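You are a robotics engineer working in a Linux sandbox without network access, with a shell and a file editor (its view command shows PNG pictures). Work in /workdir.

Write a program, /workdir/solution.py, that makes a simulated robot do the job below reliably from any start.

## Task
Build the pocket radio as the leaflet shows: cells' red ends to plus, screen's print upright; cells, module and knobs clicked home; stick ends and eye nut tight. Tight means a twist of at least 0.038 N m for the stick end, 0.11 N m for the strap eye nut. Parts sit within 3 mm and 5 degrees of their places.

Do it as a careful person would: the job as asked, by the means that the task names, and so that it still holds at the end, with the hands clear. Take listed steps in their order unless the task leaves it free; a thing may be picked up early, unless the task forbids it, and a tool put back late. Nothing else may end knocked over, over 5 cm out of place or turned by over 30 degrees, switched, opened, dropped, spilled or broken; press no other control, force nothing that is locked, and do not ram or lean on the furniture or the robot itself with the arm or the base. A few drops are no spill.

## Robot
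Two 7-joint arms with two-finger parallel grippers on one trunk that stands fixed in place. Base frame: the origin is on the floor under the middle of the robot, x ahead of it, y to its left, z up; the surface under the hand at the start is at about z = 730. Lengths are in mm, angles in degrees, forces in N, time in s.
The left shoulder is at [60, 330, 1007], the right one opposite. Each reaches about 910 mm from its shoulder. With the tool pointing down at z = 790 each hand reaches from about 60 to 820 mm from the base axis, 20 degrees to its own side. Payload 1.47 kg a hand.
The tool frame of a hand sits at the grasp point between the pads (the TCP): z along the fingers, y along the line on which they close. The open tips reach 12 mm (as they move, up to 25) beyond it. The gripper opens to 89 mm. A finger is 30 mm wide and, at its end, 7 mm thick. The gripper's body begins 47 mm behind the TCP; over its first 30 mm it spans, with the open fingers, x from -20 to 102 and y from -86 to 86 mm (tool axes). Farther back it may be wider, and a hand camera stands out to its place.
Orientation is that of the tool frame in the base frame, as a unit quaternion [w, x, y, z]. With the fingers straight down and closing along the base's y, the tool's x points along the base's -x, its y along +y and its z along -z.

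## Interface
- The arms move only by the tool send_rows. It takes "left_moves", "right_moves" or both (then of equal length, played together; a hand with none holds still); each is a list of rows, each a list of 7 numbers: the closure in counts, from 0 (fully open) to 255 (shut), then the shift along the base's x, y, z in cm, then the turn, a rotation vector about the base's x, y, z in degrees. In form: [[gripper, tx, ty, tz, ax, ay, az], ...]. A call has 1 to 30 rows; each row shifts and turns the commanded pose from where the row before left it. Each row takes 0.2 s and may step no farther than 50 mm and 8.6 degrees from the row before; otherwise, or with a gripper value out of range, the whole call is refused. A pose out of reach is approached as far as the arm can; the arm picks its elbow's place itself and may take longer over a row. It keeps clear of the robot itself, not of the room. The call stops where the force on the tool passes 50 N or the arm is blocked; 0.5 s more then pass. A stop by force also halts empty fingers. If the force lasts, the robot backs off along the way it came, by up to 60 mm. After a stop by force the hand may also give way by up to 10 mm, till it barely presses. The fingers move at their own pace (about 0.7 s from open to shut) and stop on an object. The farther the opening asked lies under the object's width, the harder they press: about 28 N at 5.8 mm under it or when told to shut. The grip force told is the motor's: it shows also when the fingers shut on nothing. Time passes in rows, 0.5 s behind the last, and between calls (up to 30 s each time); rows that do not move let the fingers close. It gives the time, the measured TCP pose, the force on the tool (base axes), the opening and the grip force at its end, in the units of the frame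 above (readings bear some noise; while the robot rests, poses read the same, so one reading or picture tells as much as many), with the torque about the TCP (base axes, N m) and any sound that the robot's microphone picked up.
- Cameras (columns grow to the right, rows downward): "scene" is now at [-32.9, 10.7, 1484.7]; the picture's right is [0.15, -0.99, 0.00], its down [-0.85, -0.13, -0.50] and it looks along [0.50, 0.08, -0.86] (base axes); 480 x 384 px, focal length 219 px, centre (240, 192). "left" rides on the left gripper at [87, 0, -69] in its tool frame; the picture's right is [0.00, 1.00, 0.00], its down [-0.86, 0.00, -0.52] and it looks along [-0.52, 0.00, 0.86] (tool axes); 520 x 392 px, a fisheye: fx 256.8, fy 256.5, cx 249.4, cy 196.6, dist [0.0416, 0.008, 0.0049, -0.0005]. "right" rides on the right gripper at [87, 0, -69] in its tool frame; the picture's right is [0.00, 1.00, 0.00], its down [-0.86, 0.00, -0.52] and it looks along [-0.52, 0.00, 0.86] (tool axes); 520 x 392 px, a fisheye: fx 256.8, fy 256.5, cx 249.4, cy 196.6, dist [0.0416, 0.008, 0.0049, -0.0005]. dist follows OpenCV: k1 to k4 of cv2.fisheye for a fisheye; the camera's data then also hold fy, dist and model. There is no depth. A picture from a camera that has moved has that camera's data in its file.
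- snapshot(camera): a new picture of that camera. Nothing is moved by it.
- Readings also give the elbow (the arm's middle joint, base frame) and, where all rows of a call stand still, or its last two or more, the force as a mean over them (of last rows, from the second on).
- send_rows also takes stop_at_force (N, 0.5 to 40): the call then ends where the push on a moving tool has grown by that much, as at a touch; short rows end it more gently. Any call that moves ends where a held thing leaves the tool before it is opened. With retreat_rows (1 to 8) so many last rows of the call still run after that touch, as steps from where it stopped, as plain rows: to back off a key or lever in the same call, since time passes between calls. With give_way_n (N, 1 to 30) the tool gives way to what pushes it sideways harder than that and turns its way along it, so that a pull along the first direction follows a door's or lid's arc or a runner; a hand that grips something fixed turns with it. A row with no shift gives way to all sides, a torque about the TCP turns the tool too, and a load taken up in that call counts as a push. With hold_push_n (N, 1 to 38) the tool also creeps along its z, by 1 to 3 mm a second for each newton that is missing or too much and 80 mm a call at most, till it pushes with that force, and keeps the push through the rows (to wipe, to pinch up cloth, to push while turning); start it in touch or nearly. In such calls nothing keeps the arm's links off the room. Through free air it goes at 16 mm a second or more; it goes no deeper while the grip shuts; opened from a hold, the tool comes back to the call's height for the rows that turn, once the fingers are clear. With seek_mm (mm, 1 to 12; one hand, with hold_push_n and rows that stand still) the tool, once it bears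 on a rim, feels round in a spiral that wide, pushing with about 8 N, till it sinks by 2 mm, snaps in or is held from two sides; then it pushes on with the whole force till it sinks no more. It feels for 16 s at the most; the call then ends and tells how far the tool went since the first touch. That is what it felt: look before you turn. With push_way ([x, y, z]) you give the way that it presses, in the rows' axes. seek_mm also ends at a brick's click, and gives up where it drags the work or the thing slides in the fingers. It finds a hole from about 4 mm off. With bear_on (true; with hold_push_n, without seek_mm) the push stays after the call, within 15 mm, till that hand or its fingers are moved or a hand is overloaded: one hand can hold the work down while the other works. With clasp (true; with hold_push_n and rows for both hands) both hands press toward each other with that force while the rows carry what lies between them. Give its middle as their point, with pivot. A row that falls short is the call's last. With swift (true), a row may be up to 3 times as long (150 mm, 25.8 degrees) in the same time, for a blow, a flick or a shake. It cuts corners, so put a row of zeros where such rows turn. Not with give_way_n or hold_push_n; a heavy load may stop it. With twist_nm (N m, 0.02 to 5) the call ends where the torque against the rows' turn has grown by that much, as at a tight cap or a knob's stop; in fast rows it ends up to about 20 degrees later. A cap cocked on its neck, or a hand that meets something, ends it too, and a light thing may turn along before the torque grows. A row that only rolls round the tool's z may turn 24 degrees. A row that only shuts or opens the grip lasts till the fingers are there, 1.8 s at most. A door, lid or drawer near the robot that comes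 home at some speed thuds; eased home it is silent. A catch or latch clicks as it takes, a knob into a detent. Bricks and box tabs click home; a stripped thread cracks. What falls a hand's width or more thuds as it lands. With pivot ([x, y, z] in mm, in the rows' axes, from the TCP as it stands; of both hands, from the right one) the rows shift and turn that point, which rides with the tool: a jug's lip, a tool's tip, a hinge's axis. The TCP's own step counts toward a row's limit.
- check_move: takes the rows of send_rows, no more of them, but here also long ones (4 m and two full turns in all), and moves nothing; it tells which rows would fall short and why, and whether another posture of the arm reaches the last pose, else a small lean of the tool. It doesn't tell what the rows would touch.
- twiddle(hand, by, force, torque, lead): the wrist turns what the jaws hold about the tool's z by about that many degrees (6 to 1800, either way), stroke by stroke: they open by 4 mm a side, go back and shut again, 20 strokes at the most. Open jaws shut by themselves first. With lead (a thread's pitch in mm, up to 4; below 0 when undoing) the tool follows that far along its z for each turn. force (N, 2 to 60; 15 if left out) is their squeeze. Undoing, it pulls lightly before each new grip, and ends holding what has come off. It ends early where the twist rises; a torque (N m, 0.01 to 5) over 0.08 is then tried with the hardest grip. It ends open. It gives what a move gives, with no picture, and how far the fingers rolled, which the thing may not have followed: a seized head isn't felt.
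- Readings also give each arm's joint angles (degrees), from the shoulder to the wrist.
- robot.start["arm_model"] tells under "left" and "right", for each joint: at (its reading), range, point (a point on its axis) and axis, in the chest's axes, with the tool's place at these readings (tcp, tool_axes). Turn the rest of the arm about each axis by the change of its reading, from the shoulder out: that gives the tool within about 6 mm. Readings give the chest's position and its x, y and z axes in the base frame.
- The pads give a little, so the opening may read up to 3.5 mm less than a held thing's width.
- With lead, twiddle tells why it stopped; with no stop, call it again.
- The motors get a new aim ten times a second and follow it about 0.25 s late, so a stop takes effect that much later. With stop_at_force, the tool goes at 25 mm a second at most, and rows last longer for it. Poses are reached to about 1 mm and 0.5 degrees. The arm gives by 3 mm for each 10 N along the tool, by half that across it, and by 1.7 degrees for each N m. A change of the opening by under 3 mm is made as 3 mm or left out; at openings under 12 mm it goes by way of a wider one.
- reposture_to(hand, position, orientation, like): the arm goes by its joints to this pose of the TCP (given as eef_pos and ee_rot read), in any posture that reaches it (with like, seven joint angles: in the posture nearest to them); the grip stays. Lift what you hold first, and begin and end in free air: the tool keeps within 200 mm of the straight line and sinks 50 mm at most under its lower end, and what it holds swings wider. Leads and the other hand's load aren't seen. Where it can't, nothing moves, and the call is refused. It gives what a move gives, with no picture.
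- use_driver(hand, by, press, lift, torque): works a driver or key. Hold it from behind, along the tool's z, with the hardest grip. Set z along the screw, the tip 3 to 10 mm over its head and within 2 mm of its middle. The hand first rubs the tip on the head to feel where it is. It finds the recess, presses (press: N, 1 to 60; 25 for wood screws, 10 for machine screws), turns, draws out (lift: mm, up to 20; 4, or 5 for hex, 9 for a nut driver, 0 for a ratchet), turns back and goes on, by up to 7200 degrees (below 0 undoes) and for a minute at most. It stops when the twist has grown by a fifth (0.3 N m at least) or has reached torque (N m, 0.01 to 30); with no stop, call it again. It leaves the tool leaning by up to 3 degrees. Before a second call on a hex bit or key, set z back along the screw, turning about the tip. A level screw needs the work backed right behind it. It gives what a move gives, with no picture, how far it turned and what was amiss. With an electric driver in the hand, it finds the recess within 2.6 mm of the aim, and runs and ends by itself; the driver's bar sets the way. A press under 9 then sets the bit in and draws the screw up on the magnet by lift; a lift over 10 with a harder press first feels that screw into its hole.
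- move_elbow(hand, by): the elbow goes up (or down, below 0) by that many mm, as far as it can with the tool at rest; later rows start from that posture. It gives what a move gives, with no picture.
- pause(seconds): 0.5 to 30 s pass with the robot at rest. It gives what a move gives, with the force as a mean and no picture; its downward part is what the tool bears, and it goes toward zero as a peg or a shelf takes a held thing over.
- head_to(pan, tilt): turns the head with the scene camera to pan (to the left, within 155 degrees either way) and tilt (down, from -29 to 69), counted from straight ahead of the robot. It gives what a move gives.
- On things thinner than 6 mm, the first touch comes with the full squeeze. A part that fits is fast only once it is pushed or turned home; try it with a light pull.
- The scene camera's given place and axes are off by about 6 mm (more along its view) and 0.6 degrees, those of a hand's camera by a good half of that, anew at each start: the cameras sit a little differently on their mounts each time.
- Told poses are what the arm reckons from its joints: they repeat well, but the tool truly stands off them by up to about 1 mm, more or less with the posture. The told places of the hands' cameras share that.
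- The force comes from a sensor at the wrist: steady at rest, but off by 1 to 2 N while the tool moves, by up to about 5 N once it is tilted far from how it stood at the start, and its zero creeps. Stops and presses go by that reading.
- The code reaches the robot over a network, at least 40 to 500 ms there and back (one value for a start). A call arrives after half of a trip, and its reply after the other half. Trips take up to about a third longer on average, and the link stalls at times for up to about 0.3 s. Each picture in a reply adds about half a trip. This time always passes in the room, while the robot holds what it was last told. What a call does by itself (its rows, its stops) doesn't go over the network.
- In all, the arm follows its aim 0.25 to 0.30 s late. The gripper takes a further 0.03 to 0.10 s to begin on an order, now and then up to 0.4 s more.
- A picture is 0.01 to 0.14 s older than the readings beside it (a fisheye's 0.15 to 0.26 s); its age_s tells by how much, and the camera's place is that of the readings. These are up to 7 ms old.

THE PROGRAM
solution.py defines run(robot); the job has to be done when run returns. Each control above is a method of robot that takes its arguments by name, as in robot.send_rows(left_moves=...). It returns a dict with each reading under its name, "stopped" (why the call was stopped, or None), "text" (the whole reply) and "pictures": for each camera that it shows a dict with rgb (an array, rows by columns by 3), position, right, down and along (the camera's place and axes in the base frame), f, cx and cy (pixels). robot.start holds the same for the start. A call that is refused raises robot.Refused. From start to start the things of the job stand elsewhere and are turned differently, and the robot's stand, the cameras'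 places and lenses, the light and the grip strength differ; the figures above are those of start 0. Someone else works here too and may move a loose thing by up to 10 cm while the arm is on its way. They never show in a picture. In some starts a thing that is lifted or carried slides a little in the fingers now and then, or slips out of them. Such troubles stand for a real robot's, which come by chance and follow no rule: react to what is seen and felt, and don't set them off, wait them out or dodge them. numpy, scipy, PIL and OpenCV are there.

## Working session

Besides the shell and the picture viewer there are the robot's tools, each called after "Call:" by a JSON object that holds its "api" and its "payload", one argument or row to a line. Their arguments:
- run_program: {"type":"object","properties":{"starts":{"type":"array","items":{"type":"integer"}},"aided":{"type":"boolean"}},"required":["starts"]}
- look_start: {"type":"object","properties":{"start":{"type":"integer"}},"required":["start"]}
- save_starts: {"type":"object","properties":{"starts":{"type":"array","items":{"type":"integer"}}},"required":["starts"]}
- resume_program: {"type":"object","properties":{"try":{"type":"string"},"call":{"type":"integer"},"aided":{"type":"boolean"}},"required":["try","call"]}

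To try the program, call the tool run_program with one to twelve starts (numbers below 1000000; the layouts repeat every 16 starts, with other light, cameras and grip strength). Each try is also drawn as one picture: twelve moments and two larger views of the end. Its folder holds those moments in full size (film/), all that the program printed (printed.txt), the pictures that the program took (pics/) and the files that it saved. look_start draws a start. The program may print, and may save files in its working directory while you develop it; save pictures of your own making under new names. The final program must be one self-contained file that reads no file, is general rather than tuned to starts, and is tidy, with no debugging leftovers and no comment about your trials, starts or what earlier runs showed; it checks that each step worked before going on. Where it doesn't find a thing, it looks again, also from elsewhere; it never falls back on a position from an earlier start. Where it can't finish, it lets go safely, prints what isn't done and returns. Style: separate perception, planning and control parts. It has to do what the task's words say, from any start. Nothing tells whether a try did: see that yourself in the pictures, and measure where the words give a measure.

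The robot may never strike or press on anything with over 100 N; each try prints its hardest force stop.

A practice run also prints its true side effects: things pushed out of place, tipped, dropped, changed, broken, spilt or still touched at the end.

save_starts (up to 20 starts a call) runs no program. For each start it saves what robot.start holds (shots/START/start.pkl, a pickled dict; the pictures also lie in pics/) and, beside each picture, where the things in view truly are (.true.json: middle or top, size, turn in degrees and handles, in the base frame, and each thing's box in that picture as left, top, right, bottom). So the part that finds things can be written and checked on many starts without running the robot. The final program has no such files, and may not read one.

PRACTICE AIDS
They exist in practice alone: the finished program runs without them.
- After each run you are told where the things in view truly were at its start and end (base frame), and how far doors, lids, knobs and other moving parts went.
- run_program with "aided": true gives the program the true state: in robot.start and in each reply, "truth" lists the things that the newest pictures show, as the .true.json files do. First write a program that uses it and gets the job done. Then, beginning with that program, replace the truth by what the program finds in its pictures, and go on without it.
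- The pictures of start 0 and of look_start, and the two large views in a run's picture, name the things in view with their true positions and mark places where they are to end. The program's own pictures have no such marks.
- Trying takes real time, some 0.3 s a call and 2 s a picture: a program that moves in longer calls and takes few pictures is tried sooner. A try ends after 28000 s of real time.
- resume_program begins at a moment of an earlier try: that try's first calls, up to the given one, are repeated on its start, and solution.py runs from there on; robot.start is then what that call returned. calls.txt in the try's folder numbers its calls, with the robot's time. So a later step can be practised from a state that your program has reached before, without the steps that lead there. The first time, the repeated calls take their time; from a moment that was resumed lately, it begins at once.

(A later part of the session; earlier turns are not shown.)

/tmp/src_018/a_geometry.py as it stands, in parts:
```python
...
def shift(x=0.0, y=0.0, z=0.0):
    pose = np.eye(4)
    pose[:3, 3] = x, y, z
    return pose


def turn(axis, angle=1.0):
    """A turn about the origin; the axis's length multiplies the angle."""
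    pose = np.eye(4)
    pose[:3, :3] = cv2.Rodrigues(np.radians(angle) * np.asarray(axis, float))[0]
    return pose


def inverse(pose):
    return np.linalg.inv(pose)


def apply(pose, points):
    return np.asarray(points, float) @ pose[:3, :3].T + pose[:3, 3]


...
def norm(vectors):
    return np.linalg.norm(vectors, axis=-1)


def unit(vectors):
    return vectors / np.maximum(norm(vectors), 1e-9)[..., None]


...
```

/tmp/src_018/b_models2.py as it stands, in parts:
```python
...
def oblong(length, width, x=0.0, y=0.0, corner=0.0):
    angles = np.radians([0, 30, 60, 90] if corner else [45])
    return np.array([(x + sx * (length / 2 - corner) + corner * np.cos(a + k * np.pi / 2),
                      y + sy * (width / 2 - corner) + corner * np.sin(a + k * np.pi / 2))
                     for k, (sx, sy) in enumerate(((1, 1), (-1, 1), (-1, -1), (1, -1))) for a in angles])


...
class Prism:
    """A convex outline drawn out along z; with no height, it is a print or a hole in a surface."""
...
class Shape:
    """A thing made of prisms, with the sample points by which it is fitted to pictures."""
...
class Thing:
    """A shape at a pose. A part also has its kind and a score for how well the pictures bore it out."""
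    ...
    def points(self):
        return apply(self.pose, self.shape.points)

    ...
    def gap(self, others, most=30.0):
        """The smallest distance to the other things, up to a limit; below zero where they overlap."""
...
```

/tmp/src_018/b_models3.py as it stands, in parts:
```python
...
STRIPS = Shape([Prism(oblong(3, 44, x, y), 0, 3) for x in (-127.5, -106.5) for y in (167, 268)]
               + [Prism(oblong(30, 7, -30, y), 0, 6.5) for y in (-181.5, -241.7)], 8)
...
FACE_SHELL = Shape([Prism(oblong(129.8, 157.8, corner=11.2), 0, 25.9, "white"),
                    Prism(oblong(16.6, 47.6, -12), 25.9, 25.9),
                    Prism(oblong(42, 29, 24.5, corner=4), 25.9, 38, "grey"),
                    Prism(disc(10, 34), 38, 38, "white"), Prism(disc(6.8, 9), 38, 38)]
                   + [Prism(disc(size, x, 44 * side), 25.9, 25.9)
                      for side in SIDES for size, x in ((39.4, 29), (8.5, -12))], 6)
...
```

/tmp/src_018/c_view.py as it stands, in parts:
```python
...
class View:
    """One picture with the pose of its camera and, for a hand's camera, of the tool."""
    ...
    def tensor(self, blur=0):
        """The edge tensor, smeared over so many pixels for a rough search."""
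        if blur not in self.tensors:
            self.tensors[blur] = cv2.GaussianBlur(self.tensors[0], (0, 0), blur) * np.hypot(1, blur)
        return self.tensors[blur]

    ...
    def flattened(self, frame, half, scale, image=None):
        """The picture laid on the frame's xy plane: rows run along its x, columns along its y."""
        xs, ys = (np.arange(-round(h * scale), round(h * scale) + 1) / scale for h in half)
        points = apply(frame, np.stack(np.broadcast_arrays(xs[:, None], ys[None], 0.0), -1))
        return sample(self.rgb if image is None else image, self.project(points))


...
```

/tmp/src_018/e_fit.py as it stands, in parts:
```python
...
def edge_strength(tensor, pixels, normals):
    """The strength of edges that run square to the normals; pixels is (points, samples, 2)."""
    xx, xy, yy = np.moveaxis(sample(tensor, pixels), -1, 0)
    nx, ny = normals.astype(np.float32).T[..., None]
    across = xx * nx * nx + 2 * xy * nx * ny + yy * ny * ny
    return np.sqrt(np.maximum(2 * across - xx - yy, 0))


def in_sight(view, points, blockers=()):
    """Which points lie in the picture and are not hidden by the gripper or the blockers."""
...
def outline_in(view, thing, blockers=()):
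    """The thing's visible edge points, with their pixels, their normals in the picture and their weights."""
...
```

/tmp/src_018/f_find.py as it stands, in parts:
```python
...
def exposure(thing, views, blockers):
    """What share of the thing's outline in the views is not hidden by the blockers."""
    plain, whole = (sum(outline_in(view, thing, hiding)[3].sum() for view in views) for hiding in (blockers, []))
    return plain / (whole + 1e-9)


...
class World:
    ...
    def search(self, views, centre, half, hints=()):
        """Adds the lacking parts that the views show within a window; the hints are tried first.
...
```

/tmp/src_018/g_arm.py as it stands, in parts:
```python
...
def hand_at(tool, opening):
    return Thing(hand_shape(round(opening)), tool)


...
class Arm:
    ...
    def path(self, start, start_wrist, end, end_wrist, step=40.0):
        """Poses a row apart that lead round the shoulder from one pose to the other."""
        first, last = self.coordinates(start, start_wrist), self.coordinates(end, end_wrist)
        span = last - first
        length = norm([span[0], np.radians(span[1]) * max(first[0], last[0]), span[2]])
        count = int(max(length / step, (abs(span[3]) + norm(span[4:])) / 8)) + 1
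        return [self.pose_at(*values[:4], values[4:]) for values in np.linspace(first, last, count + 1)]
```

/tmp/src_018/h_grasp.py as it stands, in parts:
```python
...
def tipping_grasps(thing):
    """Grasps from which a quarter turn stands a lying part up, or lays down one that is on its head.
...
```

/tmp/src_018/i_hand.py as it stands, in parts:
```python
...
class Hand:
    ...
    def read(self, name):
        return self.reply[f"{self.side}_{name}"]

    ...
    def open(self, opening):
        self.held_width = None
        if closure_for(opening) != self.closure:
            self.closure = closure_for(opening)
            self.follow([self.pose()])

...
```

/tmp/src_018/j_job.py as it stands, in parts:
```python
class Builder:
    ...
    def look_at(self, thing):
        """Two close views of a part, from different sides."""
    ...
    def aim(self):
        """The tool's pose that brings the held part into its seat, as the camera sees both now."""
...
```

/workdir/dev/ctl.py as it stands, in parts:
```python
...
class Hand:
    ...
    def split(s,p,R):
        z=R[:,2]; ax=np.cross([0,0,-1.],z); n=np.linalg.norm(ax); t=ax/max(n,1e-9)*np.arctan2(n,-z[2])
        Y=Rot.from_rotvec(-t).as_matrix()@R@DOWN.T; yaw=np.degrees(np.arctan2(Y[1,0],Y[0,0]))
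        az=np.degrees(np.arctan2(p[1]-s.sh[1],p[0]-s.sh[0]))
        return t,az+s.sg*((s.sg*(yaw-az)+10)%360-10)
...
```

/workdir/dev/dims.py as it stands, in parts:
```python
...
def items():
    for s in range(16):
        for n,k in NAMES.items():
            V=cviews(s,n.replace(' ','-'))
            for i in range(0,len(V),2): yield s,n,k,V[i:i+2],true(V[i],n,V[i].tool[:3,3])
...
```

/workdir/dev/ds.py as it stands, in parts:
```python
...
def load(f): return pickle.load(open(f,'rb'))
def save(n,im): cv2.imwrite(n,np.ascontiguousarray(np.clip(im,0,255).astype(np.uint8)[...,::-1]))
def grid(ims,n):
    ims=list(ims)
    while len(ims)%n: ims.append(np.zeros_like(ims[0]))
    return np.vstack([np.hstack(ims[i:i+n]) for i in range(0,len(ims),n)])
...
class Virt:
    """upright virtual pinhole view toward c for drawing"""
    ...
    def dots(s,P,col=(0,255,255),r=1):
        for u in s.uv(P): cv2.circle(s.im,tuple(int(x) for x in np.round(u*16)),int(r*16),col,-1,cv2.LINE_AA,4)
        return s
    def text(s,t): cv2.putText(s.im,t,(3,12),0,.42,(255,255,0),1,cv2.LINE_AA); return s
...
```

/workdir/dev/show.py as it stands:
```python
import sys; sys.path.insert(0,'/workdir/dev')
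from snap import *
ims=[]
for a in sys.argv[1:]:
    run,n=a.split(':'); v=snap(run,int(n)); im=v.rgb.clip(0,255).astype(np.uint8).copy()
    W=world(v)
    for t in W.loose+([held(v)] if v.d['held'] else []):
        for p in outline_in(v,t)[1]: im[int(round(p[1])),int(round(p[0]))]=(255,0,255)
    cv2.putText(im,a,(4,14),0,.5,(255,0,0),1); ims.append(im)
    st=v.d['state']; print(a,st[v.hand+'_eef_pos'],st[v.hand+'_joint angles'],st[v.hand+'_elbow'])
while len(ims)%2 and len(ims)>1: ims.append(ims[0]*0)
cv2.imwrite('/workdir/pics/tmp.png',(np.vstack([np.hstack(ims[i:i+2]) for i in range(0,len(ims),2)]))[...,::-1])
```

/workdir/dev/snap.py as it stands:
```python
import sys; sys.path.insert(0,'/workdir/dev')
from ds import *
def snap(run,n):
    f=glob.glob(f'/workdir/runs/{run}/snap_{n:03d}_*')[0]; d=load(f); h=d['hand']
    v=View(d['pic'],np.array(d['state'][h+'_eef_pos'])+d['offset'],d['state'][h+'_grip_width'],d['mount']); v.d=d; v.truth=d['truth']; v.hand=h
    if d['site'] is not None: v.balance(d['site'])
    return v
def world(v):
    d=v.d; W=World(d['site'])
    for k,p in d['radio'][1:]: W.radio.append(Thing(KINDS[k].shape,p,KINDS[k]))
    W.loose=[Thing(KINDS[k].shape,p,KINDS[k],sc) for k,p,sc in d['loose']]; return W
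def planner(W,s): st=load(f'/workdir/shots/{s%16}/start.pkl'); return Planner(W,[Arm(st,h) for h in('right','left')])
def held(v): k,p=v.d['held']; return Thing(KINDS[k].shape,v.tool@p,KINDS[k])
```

```bash
cd /workdir && export OMP_NUM_THREADS=1 && python3 dev/show.py 018_start52:59 018_start57:59 >/dev/null; cat > /tmp/t6.py <<'EOF'
import sys; sys.path.insert(0,'/workdir/dev')
from snap import *
import re,collections
R=collections.defaultdict(list)
for f in sorted(glob.glob('/workdir/runs/018_*/snap_*aim.pkl')):
    run=f.split('/')[-2]; n=int(re.search(r'snap_(\d+)',f).group(1)); d=load(f); h=d['hand']
    v=View(d['pic'],np.array(d['state'][h+'_eef_pos'])+d['offset'],d['state'][h+'_grip_width'],d['mount']); v.d=d
    W=world(v); t=held(v); shell=next((x for x in W.radio if x.shape is FACE_SHELL),W.radio[0]); b=[W.jig,t,*(x for x in W.radio if x is not shell)]
    R[t.kind.name].append(exposure(shell,[v],b))
for k,x in R.items(): print(k,len(x),np.round(np.percentile(x,(0,25,50,100)),2))
EOF
python3 /tmp/t6.py
```

```text
cell 24 [0.85 0.87 0.91 0.96]
link module 10 [0.81 0.82 0.82 0.92]
screen board 10 [0.87 0.95 0.96 0.96]
throttle gimbal 10 [0.81 0.82 0.85 0.88]
pitch gimbal 10 [0.78 0.8  0.8  0.84]
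face shell 30 [0.3  0.34 0.35 0.37]
eye nut 10 [0.93 0.94 0.95 0.96]
knob 20 [0.9  0.92 0.93 0.96]
stick end 20 [0.83 0.87 0.88 0.96]
```

View /workdir/pics/tmp.png

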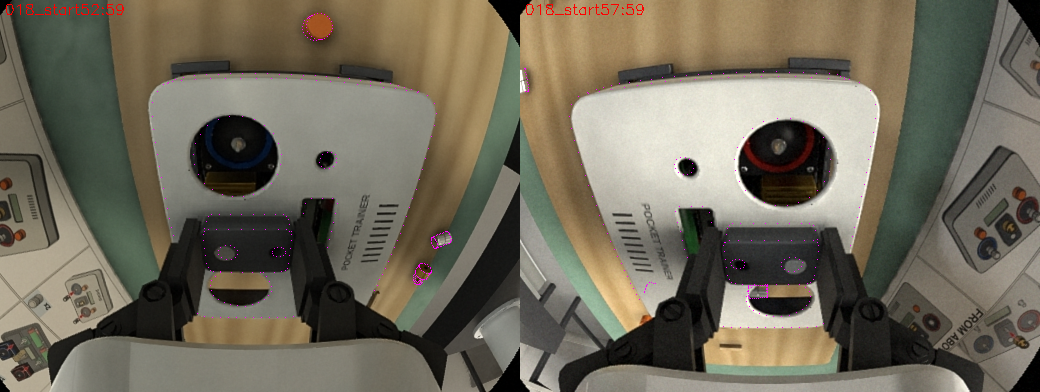

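```bash
cd /workdir && for s in 51 59; do echo "--- $s"; sed -n '/== step right stick/,$p' runs/018_start$s/log.txt | grep -vE "twid|height|mark" | cut -c1-150 | head -34; done
```

```text
--- 51
1121 #525 == step right stick end
1137 #537 RIGHT STICK END p100 stick end [403.2 214.8 747.2] y95 t90 sc0.74
1146 #542     hover p101 [-0.5  0.2 -0. ] stick end [402.7 215.  747.2] y93 t90 sc0.63
1149 #543       send 4 at [404.6, 207.7, 771.2] F [-0.5, -0.7, 0.4] T [0.07, -0.07, 0.0] w 26.2   stopped in row 10 (left hand): TOUCH
1152 #545     took left move open +14 w 8.4 off [ 0.  -1.2 -7.2] [ 18.   3.   2. 151.  -1.  26. 116.]
1153 #546       send 15 at [405.9, 207.3, 777.8] F [-0.5, 0.1, 0.5] T [-0.01, -0.09, 0.0] w 0.0   stopped in row 2 (left hand): TOUCH
1153 #546 !!! the part slipped out of the fingers
1168 #555 RIGHT STICK END p103 stick end [396.9 214.1 747.2] y97 t90 sc0.75
1178 #560     hover p104 [-0.2 -0.1 -0. ] stick end [396.7 214.  747.2] y93 t90 sc0.59
1185 #565       align [ 0.3 -0.5 -0.8] [-0.4  0.2 -0.1]
1191 #566     took left move open +14 w 15.2 off [-0.5 -2.4  1.3] [ 16.   4.   4. 152.   1.  24. 116.]
1198 #569       send 3 at [454.4, 188.1, 767.0] F [-0.2, -0.2, 0.1] T [0.05, -0.03, 0.0] w 12.5   stopped in row 11 (left hand): TOUCH
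1213 #578 RIGHT STICK END p106 stick end [453.  196.7 747.2] y89 t90 sc0.74
1222 #583     hover p107 [-0.7 -0.1 -0. ] stick end [452.2 196.5 747.2] y89 t90 sc0.63
1230 #588       align [-0.4 -0.4  0.5] [ 0.5 -0.1 -0. ]
1231 #589     took left move open +14 w 12.5 off [ 0.2 -0.4 -0.6] [ 14.  11.  -0. 142.  32.  27.  74.]
1246 #593       send 3 at [446.5, 229.4, 765.4] F [-0.6, 0.1, 1.4] T [0.04, -0.04, 0.04] w 12.5   stopped in row 11 (left hand): TOUCH
1257 #602 RIGHT STICK END p109 stick end [439.3 210.4 749.7] y2 t0 sc0.56
1267 #607     hover p110 [-0.1  1.4 -0. ] stick end [439.2 211.8 749.7] y2 t0 sc0.43
1277 #614     took left build open +14 w 12.5 off [ 0.8  0.3 -0.1] [ 14.   9.   4. 144.  -2.  27. 142.]
1283 #616 !!! the part slipped out of the fingers
1299 #626      track p112 d [-0.1  0.1  0. ] [ 0. -0. -0.] face shell [493.2 -24.9 768. ] y-0 t0 sc0.96
1299 #626 !!! the part isn't where it was expected
1340 #654 survey st0.60 lacking [] cpu 65
1360 #662      track p122 d [ 0.2  0.  -0. ] [-0.  0. -0.] face shell [493.4 -24.9 768. ] y-0 t0 sc0.91
1366 #666 RIGHT STICK END p123 stick end [604.1 -49.  747.2] y-174 t90 sc0.66
1373 #671     hover p124 [-0.2 -0.4  0. ] stick end [603.9 -49.4 747.2] y-166 t90 sc0.57
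1381 #676       align [-0.8  0.4 -0.4] [-0.   0.5 -0.1]
1382 #677     took right move open +14 w 12.5 off [0.9 0.  0.5] [  25.   44.    2.   88.   -2.   49. -158.]
1390 #680       send 3 at [554.6, -209.3, 767.6] F [0.2, -0.3, 0.5] T [0.04, 0.03, -0.01] w 12.5   stopped in row 11 (right hand): TOUCH
1411 #695      track p128 d [-0.1  0.1 -0. ] [ 0. -0.  0.] face shell [493.4 -24.8 768. ] y-0 t0 sc0.95
1430 #703 RIGHT STICK END p130 stick end [ 543.8 -208.1  747.2] y-173 t90 sc0.58
1439 #708     hover p131 [ 0.8 -0.6 -0. ] stick end [ 544.6 -208.8  747.2] y-178 t90 sc0.60
1445 #711     took right move open +14 w 12.5 off [-1.1 -1.2 -0. ] [  14.   18.   -0.  138.  -10.    9. -164.]
--- 59
1176 #613 == step right stick end
1183 #619 RIGHT STICK END p117 stick end [403.7 141.6 747.3] y78 t90 sc0.79
1192 #624     hover p118 [-0.1  0.4 -0. ] stick end [403.6 142.  747.3] y77 t90 sc0.68
1194 #625       send 4 at [407.1, 154.5, 772.5] F [1.9, 0.7, 0.9] T [-0.1, 0.11, -0.02] w 22.4   stopped in row 9 (left hand): TOUCH
1194 #625 !!! the fingers met something beside the part
1206 #633 RIGHT STICK END p120 stick end [403.1 142.  747.3] y79 t90 sc0.74
1214 #638     hover p121 [-0.1  0.1 -0. ] stick end [403.  142.1 747.3] y77 t90 sc0.72
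1218 #641     took left move open +14 w 17.7 off [ 0.1 -0.1 -0.2] [ 26.  10.   2. 144.  -1.  27.  18.]
1222 #643       send at [444.7, 119.4, 806.6] F [1.0, 0.6, 0.0] T [-0.1, 0.12, 0.01] w 0.0   stopped in row 6 (left hand): the held thing left the too
1222 #643 !!! the part slipped out of the fingers
1244 #658 RIGHT STICK END p125 stick end [443.9 139.  747.2] y-133 t90 sc0.64
1252 #663     hover p126 [ 0.8  0.6 -0. ] stick end [444.7 139.6 747.2] y-133 t90 sc0.71
1260 #669     took left move open +14 w 12.4 off [-0.7 -0.1 -0.1] [ 29.  13.   2. 139. -33.  28. -72.]
1269 #672       send 3 at [490.0, 168.6, 765.3] F [0.5, 0.1, 1.4] T [0.05, -0.08, -0.05] w 12.4   stopped in row 11 (left hand): TOUCH
1294 #687      track p130 d [-0.  0.  0.] [-0.  -0.  -0.1] face shell [493.2 -24.6 768. ] y0 t0 sc0.95
1310 #695 RIGHT STICK END p132 stick end [523.  -92.7 778.9] y179 t90 sc0.64
1323 #702     hover p133 [-0.3 -1.7 -0. ] stick end [522.7 -94.4 778.9] y168 t90 sc0.50
1332 #709 !!! the fingers closed to 0.0 mm instead of 18
1369 #737 survey st0.60 lacking [] cpu 75
1390 #747      track p145 d [-0.   0.2 -0. ] [ 0.  -0.   0.1] face shell [493.1 -24.4 768. ] y0 t0 sc0.95
1390 #747 RIGHT STICK END p145 stick end [480.9 150.7 749.8] y0 t0 sc0.52
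1400 #750     hover p146 [ 0.1  0.  -0. ] stick end [481.  150.7 749.8] y1 t0 sc0.41
1407 #756     took left build open +14 w 12.4 off [0.4 0.3 0.2] [ 38.  18. -15. 131.   8.  31. -73.]
1412 #759      in_hand p147 [ 0.  -0.   0.6] stick end [522.  -68.5 813.2] y0 t0 sc0.72
1412 #759      track p147 d [-0.2  0.1  0. ] [-0.  0. -0.] face shell [492.9 -24.3 768. ] y0 t0 sc0.90
1416 #763       align [-0.7 -0.4 -0.2] [ 0.  -0.3  0. ]
1419 #765       send 3 at [522.8, -69.2, 817.7] F [0.9, 0.2, 0.9] T [-0.03, 0.11, 0.02] w 12.4   stopped in row 3 (left hand): TOUCH
1550 #779      track p149 d [ 0.2 -0.1  0. ] [ 0. -0.  0.] face shell [493.1 -24.4 768. ] y0 t0 sc0.93
1550 #779      confirm p149 d [-0.1  0.5 -0.6] [ 2.7 -0.2  0.3] stick end [522.1 -68.3 793.1] y0 t3 sc0.84
1554 #781 END cpu 87
```

```bash
cd /workdir && export OMP_NUM_THREADS=1 && cat > /tmp/t7.py <<'EOF'
import sys; sys.path.insert(0,'/workdir/dev')
from snap import *
ims=[]
for run,ns in (('018_start51',(100,101,104)),('018_start59',(117,118,132))):
  for n in ns:
    v=snap(run,n); W=world(v); t=[t for t in W.loose if t.kind.name=='stick end'][0]
    c=t.middle if n!=132 else np.array([523,-92.7,778.9])
    w=Virt(v,c,110,330); w.dots(W.strips.points(),(0,0,255),.9); w.dots(outline_in(v,t)[0],(255,0,255),.8) if len(outline_in(v,t)[0]) else 0
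    ims.append(w.text(f'{run[-2:]} {n}').im)
save('/workdir/pics/tmp.png',grid(ims,3))
EOF
python3 /tmp/t7.py; sed -n '543,547p;565,567p' runs/018_start51/calls.txt | cut -c1-330
```

```text
543 1149.4 s send_rows
544 1150.6 s send_rows
545 1152.0 s send_rows
546 1153.0 s send_rows
547 1154.1 s send_rows
565 1185.1 s send_rows
566 1190.9 s send_rows
567 1192.8 s send_rowsTraceback (most recent call last):
  File "/tmp/t7.py", line 6, in <module>
    v=snap(run,n); W=world(v); t=[t for t in W.loose if t.kind.name=='stick end'][0]
                                 ~~~~~~~~~~~~~~~~~~~~~~~~~~~~~~~~~~~~~~~~~~~~~~~~^^^
IndexError: list index out of range
```

View /workdir/pics/tmp.png

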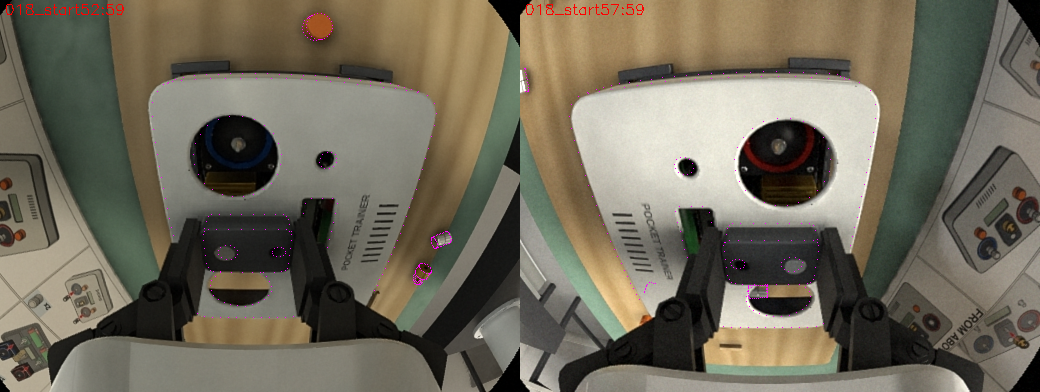

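```bash
cd /workdir && export OMP_NUM_THREADS=1 && cat > /tmp/t7.py <<'EOF'
import sys; sys.path.insert(0,'/workdir/dev')
from snap import *
ims=[]
for run,n,c in (('018_start51',99,(403,215,744)),('018_start51',101,(403,215,744)),('018_start51',104,(397,214,744)),('018_start59',118,(403,142,744)),('018_start59',120,(403,142,744)),('018_start59',132,(523,-92.7,778.9))):
    v=snap(run,n); W=world(v)
    w=Virt(v,np.array(c,float),110,330); w.dots(W.strips.points(),(0,0,255),.9)
    ims.append(w.text(f'{run[-2:]} {n}').im)
save('/workdir/pics/tmp.png',grid(ims,3))
v=snap('018_start51',101); W=world(v); P=planner(W,51); t=W.loose[0]
for g,w in tipping_grasps(t): print(g[:3,3].round(1),w,[round(float(hand_at(shift(z=1.5)@g,w+m).gap([W.strips],5)),1) for m in (14,10,7,0)])
EOF
python3 /tmp/t7.py
```

```text
[402.1 227.4 769. ] 12.500000000000057 [0.0, -0.5, -0.2, 0.1]
```

View /workdir/pics/tmp.png

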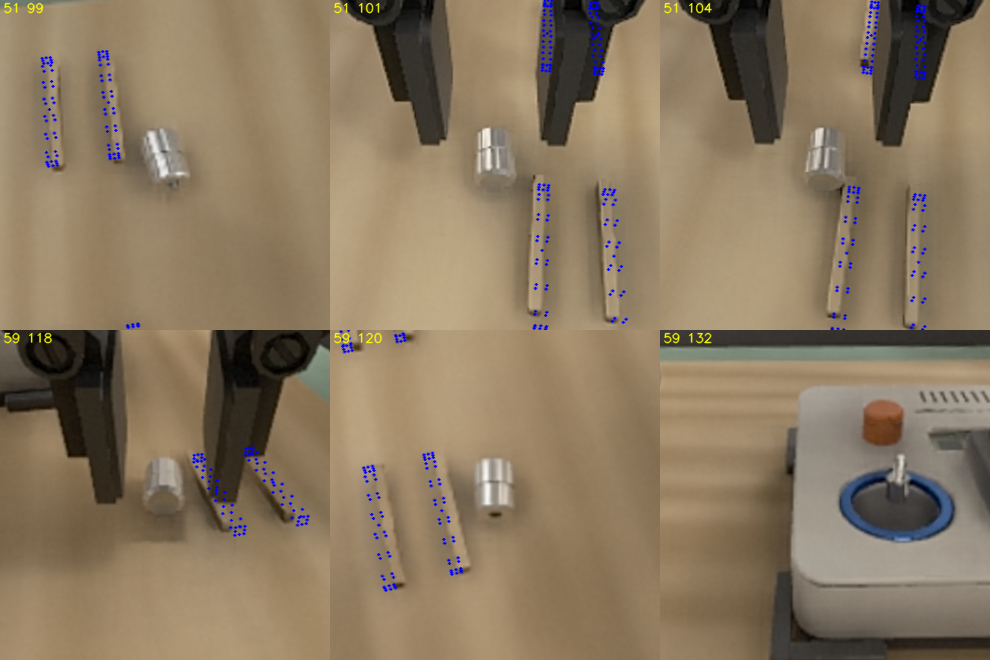

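```bash
cd /workdir && export OMP_NUM_THREADS=1 && cat > /tmp/t8.py <<'EOF'
import sys; sys.path.insert(0,'/workdir/dev')
from snap import *
import re
spots={'c1':(-117,167),'c2':(-117,268),'b1':(-30,-181.5),'b2':(-30,-241.7)}
obs={k:[] for k in spots}
for f in sorted(glob.glob('/workdir/runs/018_*/snap_*look_at.pkl')):
    d=load(f); n=int(re.search(r'snap_(\d+)',f).group(1))
    if n<60: continue
    h=d['hand']; v=View(d['pic'],np.array(d['state'][h+'_eef_pos'])+d['offset'],d['state'][h+'_grip_width'],d['mount']); v.site=d['site']
    for k,(x,y) in spots.items():
        c=apply(d['site'],(x,y,2))
        if norm(c-v.camera[:3,3])<230 and in_sight(v,c+np.array([[20,20,0],[-20,-20,0],[20,-20,0],[-20,20,0]])).all(): obs[k].append(v)
for k,(x,y) in spots.items():
    V=obs[k]; best=[]
    def shape(p):
        if k[0]=='c': return Shape([Prism(oblong(p[2],p[3],x+p[0]+s*p[5]/2,y+p[1]),0,p[4]) for s in (1,-1)],2)
        return Shape([Prism(oblong(p[2],p[3],x+p[0],y+p[1]),0,p[4])],2)
    def score(p):
        S=shape(p); tot=0; cnt=0
        for v in V[:24]:
            _,px,nm,w=outline_in(v,Thing(S,v.site))
            if len(px): tot+=w@np.tanh(edge_strength(v.tensor(),px[:,None],nm)[:,0]/.06); cnt+=w.sum()
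        return tot/cnt
    p=np.array([0,0,3,44,3,21.] if k[0]=='c' else [0,0,30,7,6.5,0]); s=score(p); s0=s
    for st in (1.5,.75,.75,.35):
        for i in range(6 if k[0]=='c' else 5):
            for dlt in (st,-st,2*st,-2*st):
                q=p.copy(); q[i]+=dlt
                if q[2]>1 and q[4]>1 and (t:=score(q))>s: p,s=q,t
    print(k,len(V),p.round(1),round(s0,3),round(s,3))
EOF
time python3 /tmp/t8.py
```

```text
c1 94 [ 1.2 -2.2  1.2 42.2  1.8 19.8] 0.595 0.795
c2 67 [ 1.5 -2.2  1.2 39.1  1.2 21.4] 0.595 0.837
b1 60 [-0.4  0.4 28.  -0.   6.2  0. ] 0.236 0.797
b2 30 [-1.2  0.4 25.8 -0.2  7.   0. ] 0.262 0.83
real	0m10.928s
user	0m9.720s
sys	0m1.137s
```

```bash
cd /workdir && export OMP_NUM_THREADS=1 && cat > /tmp/t9.py <<'EOF'
exec(open('/tmp/t8.py').read().split('for k,(x,y) in spots.items():\n    V=')[0])
ims=[]
for k,(x,y) in spots.items():
    V=obs[k]
    for dirn in (np.array([0,0,1.]),unit(np.array([.6,0,1.])),unit(np.array([-.6,0,1.])),unit(np.array([0,.7,1.])),unit(np.array([0,-.7,1.]))):
        if k in('c2','b2'): continue
        v=max(V,key=lambda v:unit(v.camera[:3,3]-apply(v.site,(x,y,0)))@dirn-norm(v.camera[:3,3]-apply(v.site,(x,y,0)))/3000)
        im=v.flattened(v.site@shift(x,y,0),(25,30),4.5).clip(0,255).astype(np.uint8).copy()
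        cam=apply(inverse(v.site),v.camera[:3,3])-(x,y,0)
        for s in STRIPS.solids:
            for p in s.corners-(x,y,0):
                q=cam+(p-cam)*cam[2]/(cam[2]-p[2]); cv2.circle(im,(int(round((q[1]+30)*4.5)),int(round((q[0]+25)*4.5))),1,(0,0,255) if p[2]>0 else (255,0,0),-1)
        cv2.putText(im,'%s %s'%(k,cam.round()),(3,12),0,.4,(0,0,0),1); ims.append(im)
cv2.imwrite('/workdir/pics/tmp.png',np.vstack([np.hstack(ims[:5]),np.hstack(ims[5:10])])[...,::-1])
EOF
python3 /tmp/t9.py
```

```text
(no output)
```

View /workdir/pics/tmp.png

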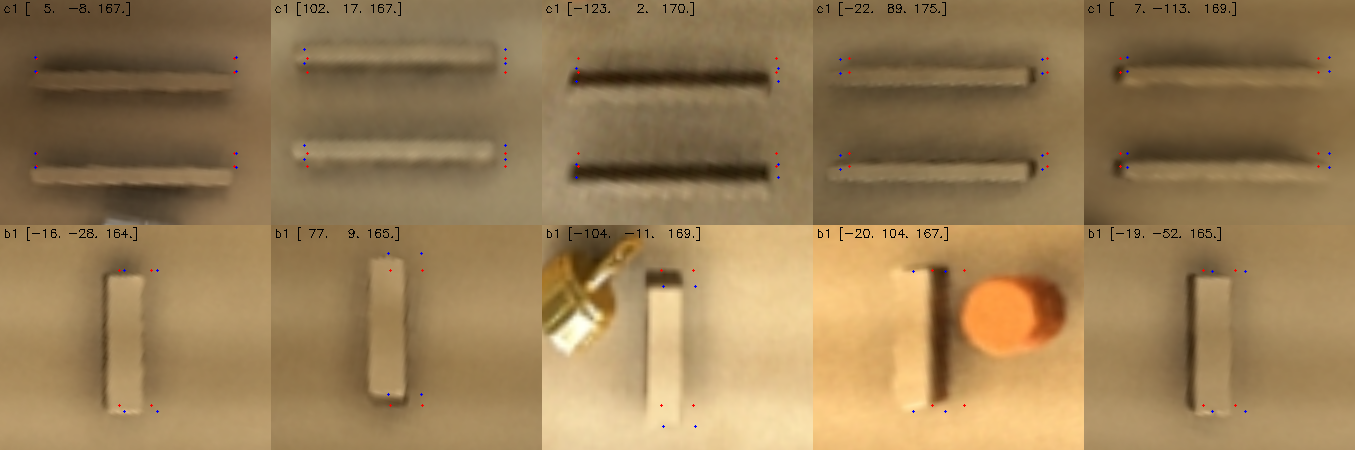

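```bash
cd /workdir && export OMP_NUM_THREADS=1 && cat > /tmp/t10.py <<'EOF'
exec(open('/tmp/t8.py').read().split('for k,(x,y) in spots.items():\n    V=')[0])
for k,(x,y) in spots.items():
    V=obs[k][::max(1,len(obs[k])//30)]
    for v in V: v.true=shift(443+50*round((v.site[0,3]-443)/50),25+50*round((v.site[1,3]-25)/50),741)
    def shape(p):
        if k[0]=='c': return Shape([Prism(oblong(p[2],p[3],x+p[0]+s*p[5]/2,y+p[1]),0,p[4]) for s in (1,-1)],2)
        return Shape([Prism(oblong(p[2],p[3],x+p[0],y+p[1]),0,p[4])],2)
    def score(p):
        S=shape(p); tot=0; cnt=0
        for v in V:
            _,px,nm,w=outline_in(v,Thing(S,v.true))
            if len(px): tot+=w@np.tanh(edge_strength(v.tensor(),px[:,None],nm)[:,0]/.06); cnt+=w.sum()
        return tot/cnt
    p=np.array([2.5,-1.2,3.7,44,3,21.] if k[0]=='c' else [0,-3.5,30,7.9,6,0]); 
    p=max((p+np.r_[a,b,0,0,0,0] for a in np.arange(-3,3.1,1) for b in np.arange(-3,3.1,1)),key=score); s=score(p); s0=s
    for st in (.5,.25,.25):
        for i in range(6 if k[0]=='c' else 5):
            for dlt in (st,-st):
                q=p.copy(); q[i]+=dlt
                if (t:=score(q))>s: p,s=q,t
    print(k,len(V),(p+np.r_[x,y,0,0,0,0]).round(1),round(s0,3),round(s,3))
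EOF
time python3 /tmp/t10.py; grep -h -E '^[0-9]+ #[0-9]+ cal' runs/016_*/log.txt runs/018_*/log.txt | sed 's/\[[^]]*\]//g' | awk '{printf "%s ", $4; if (NR%2==0) printf "| "}'
```

```text
c1 32 [-115.   165.6    2.7   43.2    2.    21.2] 0.712 0.778
c2 34 [-115.   265.6    3.2   43.     4.    20.8] 0.717 0.774
b1 30 [ -30.  -185.    29.2    7.4    6.5    0. ] 0.688 0.702
b2 30 [ -30.  -245.2   29.8    7.2    6.     0. ] 0.682 0.698
-0.19 0.02 | 0.06 -0.29 | -0.24 0.02 | -0.07 -0.10 | -0.30 -0.23 | -0.01 -0.22 | 0.16 0.12 | 0.22 0.24 | 0.13 -0.16 | 0.12 -0.19 | -0.09 -0.49 | 0.01 -0.15 | -0.07 -0.03 | -0.16 -0.20 | 0.19 0.04 | -0.05 0.08 | 0.14 -0.33 | -0.21 -0.01 | -0.12 -0.07 | 0.54 -0.00 | 
real	0m11.819s
user	0m10.784s
sys	0m0.996s
```

```bash
cd /workdir && cat > dev/scores.py <<'EOF'
import sys,re,glob,collections,numpy as np
R=collections.defaultdict(list)
for pre in sys.argv[1:]:
  for f in glob.glob(f'/workdir/runs/{pre}_*/log.txt'):
    for l in open(f):
        m=re.search(r'(hover|confirm|in_hand|[A-Z]) p\d+ .*?(cell|link module|screen board|gimbal|face shell|eye nut|knob|stick end) \[.* t(\d+) sc([-\d.]+)',l)
        if m: R[(m[1] if len(m[1])>1 else 'locate',m[2],'up' if int(m[3])<30 else 'lying')].append(float(m[4]))
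for k in sorted(R): print(*k,len(R[k]),np.sort(R[k])[:4],'med %.2f'%np.median(R[k]))
EOF
python3 dev/scores.py 018 016
```

```text
confirm cell up 40 [0.81 0.82 0.82 0.83] med 0.88
confirm eye nut up 17 [0.57 0.59 0.61 0.63] med 0.70
confirm face shell up 19 [0.95 0.95 0.95 0.95] med 0.95
confirm gimbal up 38 [0.8  0.81 0.81 0.81] med 0.83
confirm knob up 34 [0.81 0.81 0.82 0.83] med 0.90
confirm link module up 20 [0.77 0.78 0.79 0.79] med 0.82
confirm screen board up 19 [0.74 0.75 0.75 0.75] med 0.77
confirm stick end up 34 [0.79 0.8  0.8  0.8 ] med 0.84
hover cell up 43 [0.81 0.81 0.84 0.85] med 0.91
hover eye nut lying 37 [0.58 0.61 0.64 0.64] med 0.71
hover eye nut up 17 [0.69 0.71 0.72 0.72] med 0.77
hover face shell up 27 [0.77 0.82 0.83 0.88] med 0.91
hover gimbal up 39 [0.83 0.85 0.86 0.87] med 0.89
hover knob up 37 [0.55 0.6  0.72 0.73] med 0.87
hover link module lying 2 [0.58 0.93] med 0.76
hover link module up 23 [0.02 0.03 0.05 0.79] med 0.84
hover screen board up 39 [0.28 0.28 0.33 0.34] med 0.78
hover stick end lying 51 [0.5  0.55 0.57 0.59] med 0.68
hover stick end up 35 [0.39 0.41 0.42 0.43] med 0.49
in_hand cell up 178 [0.45 0.45 0.46 0.48] med 0.75
in_hand eye nut up 46 [0.4  0.42 0.43 0.43] med 0.69
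in_hand face shell up 340 [0.43 0.56 0.56 0.56] med 0.89
in_hand gimbal up 111 [0.52 0.53 0.53 0.54] med 0.77
in_hand knob up 90 [0.22 0.28 0.29 0.3 ] med 0.57
in_hand link module up 60 [0.63 0.64 0.64 0.65] med 0.93
in_hand screen board up 55 [0.43 0.45 0.47 0.47] med 0.74
in_hand stick end up 90 [0.5  0.51 0.52 0.53] med 0.70
locate cell up 43 [0.77 0.77 0.78 0.78] med 0.87
locate eye nut lying 60 [0.49 0.56 0.58 0.61] med 0.68
locate eye nut up 17 [0.71 0.72 0.74 0.74] med 0.77
locate face shell up 28 [0.69 0.86 0.87 0.87] med 0.94
locate gimbal up 39 [0.76 0.8  0.82 0.82] med 0.86
locate knob up 37 [0.59 0.6  0.72 0.75] med 0.89
locate link module lying 2 [0.61 0.67] med 0.64
locate link module up 23 [0.63 0.67 0.71 0.72] med 0.75
locate screen board up 39 [0.32 0.33 0.33 0.34] med 0.72
locate stick end lying 53 [0.58 0.59 0.6  0.61] med 0.68
locate stick end up 35 [0.48 0.52 0.53 0.53] med 0.56
```

```bash
cd /workdir && export OMP_NUM_THREADS=1 && cat > dev/ends.py <<'EOF'
# usage: ends.py RUNPREFIX : the radio before the face shell and at the end, for each start (dev builds only)
import sys; sys.path.insert(0,'/workdir/dev')
from snap import *
import re
ims=[[],[]]
for r in sorted(glob.glob(f'/workdir/runs/{sys.argv[1]}_*')):
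    L=open(r+'/log.txt').read(); run=r.split('/')[-1]
    for row,pat in enumerate((r'confirm p(\d+).*pitch gimbal',r'confirm p(\d+).*stick end')):
        m=re.findall(pat,L)
        if not m: ims[row].append(np.zeros((231,271,3),np.uint8)); continue
        V=[snap(run,int(m[-1])-k) for k in (0,1)]; fr=V[0].d['site']@shift(z=(22,34)[row])
        v=max(V,key=lambda v:in_sight(v,apply(fr,np.c_[np.mgrid[-60:61:20,-70:71:20].reshape(2,-1).T,np.zeros(56)])).mean())
        im=v.flattened(fr@turn(Z,180),(77,90),1.5).clip(0,255); im=(255*(im/255)**.7).astype(np.uint8).copy(); cv2.putText(im,run[-2:],(3,14),0,.5,(255,0,0),1); ims[row].append(im[:231,:271])
A=ims[0]+ims[1]
while len(A)%5: A.append(A[0]*0)
cv2.imwrite('/workdir/pics/tmp.png',np.vstack([np.hstack(A[i:i+5]) for i in range(0,len(A),5)])[...,::-1])
EOF
python3 dev/ends.py 018; ls pics | head -50 | tr '\n' ' '
```

```text
a.png b.png boards.png c.png d.png f.png leaf_9.png leaf_all.png r9a.png s0.png s1.png sh.png sh2.png tmp.png 
```

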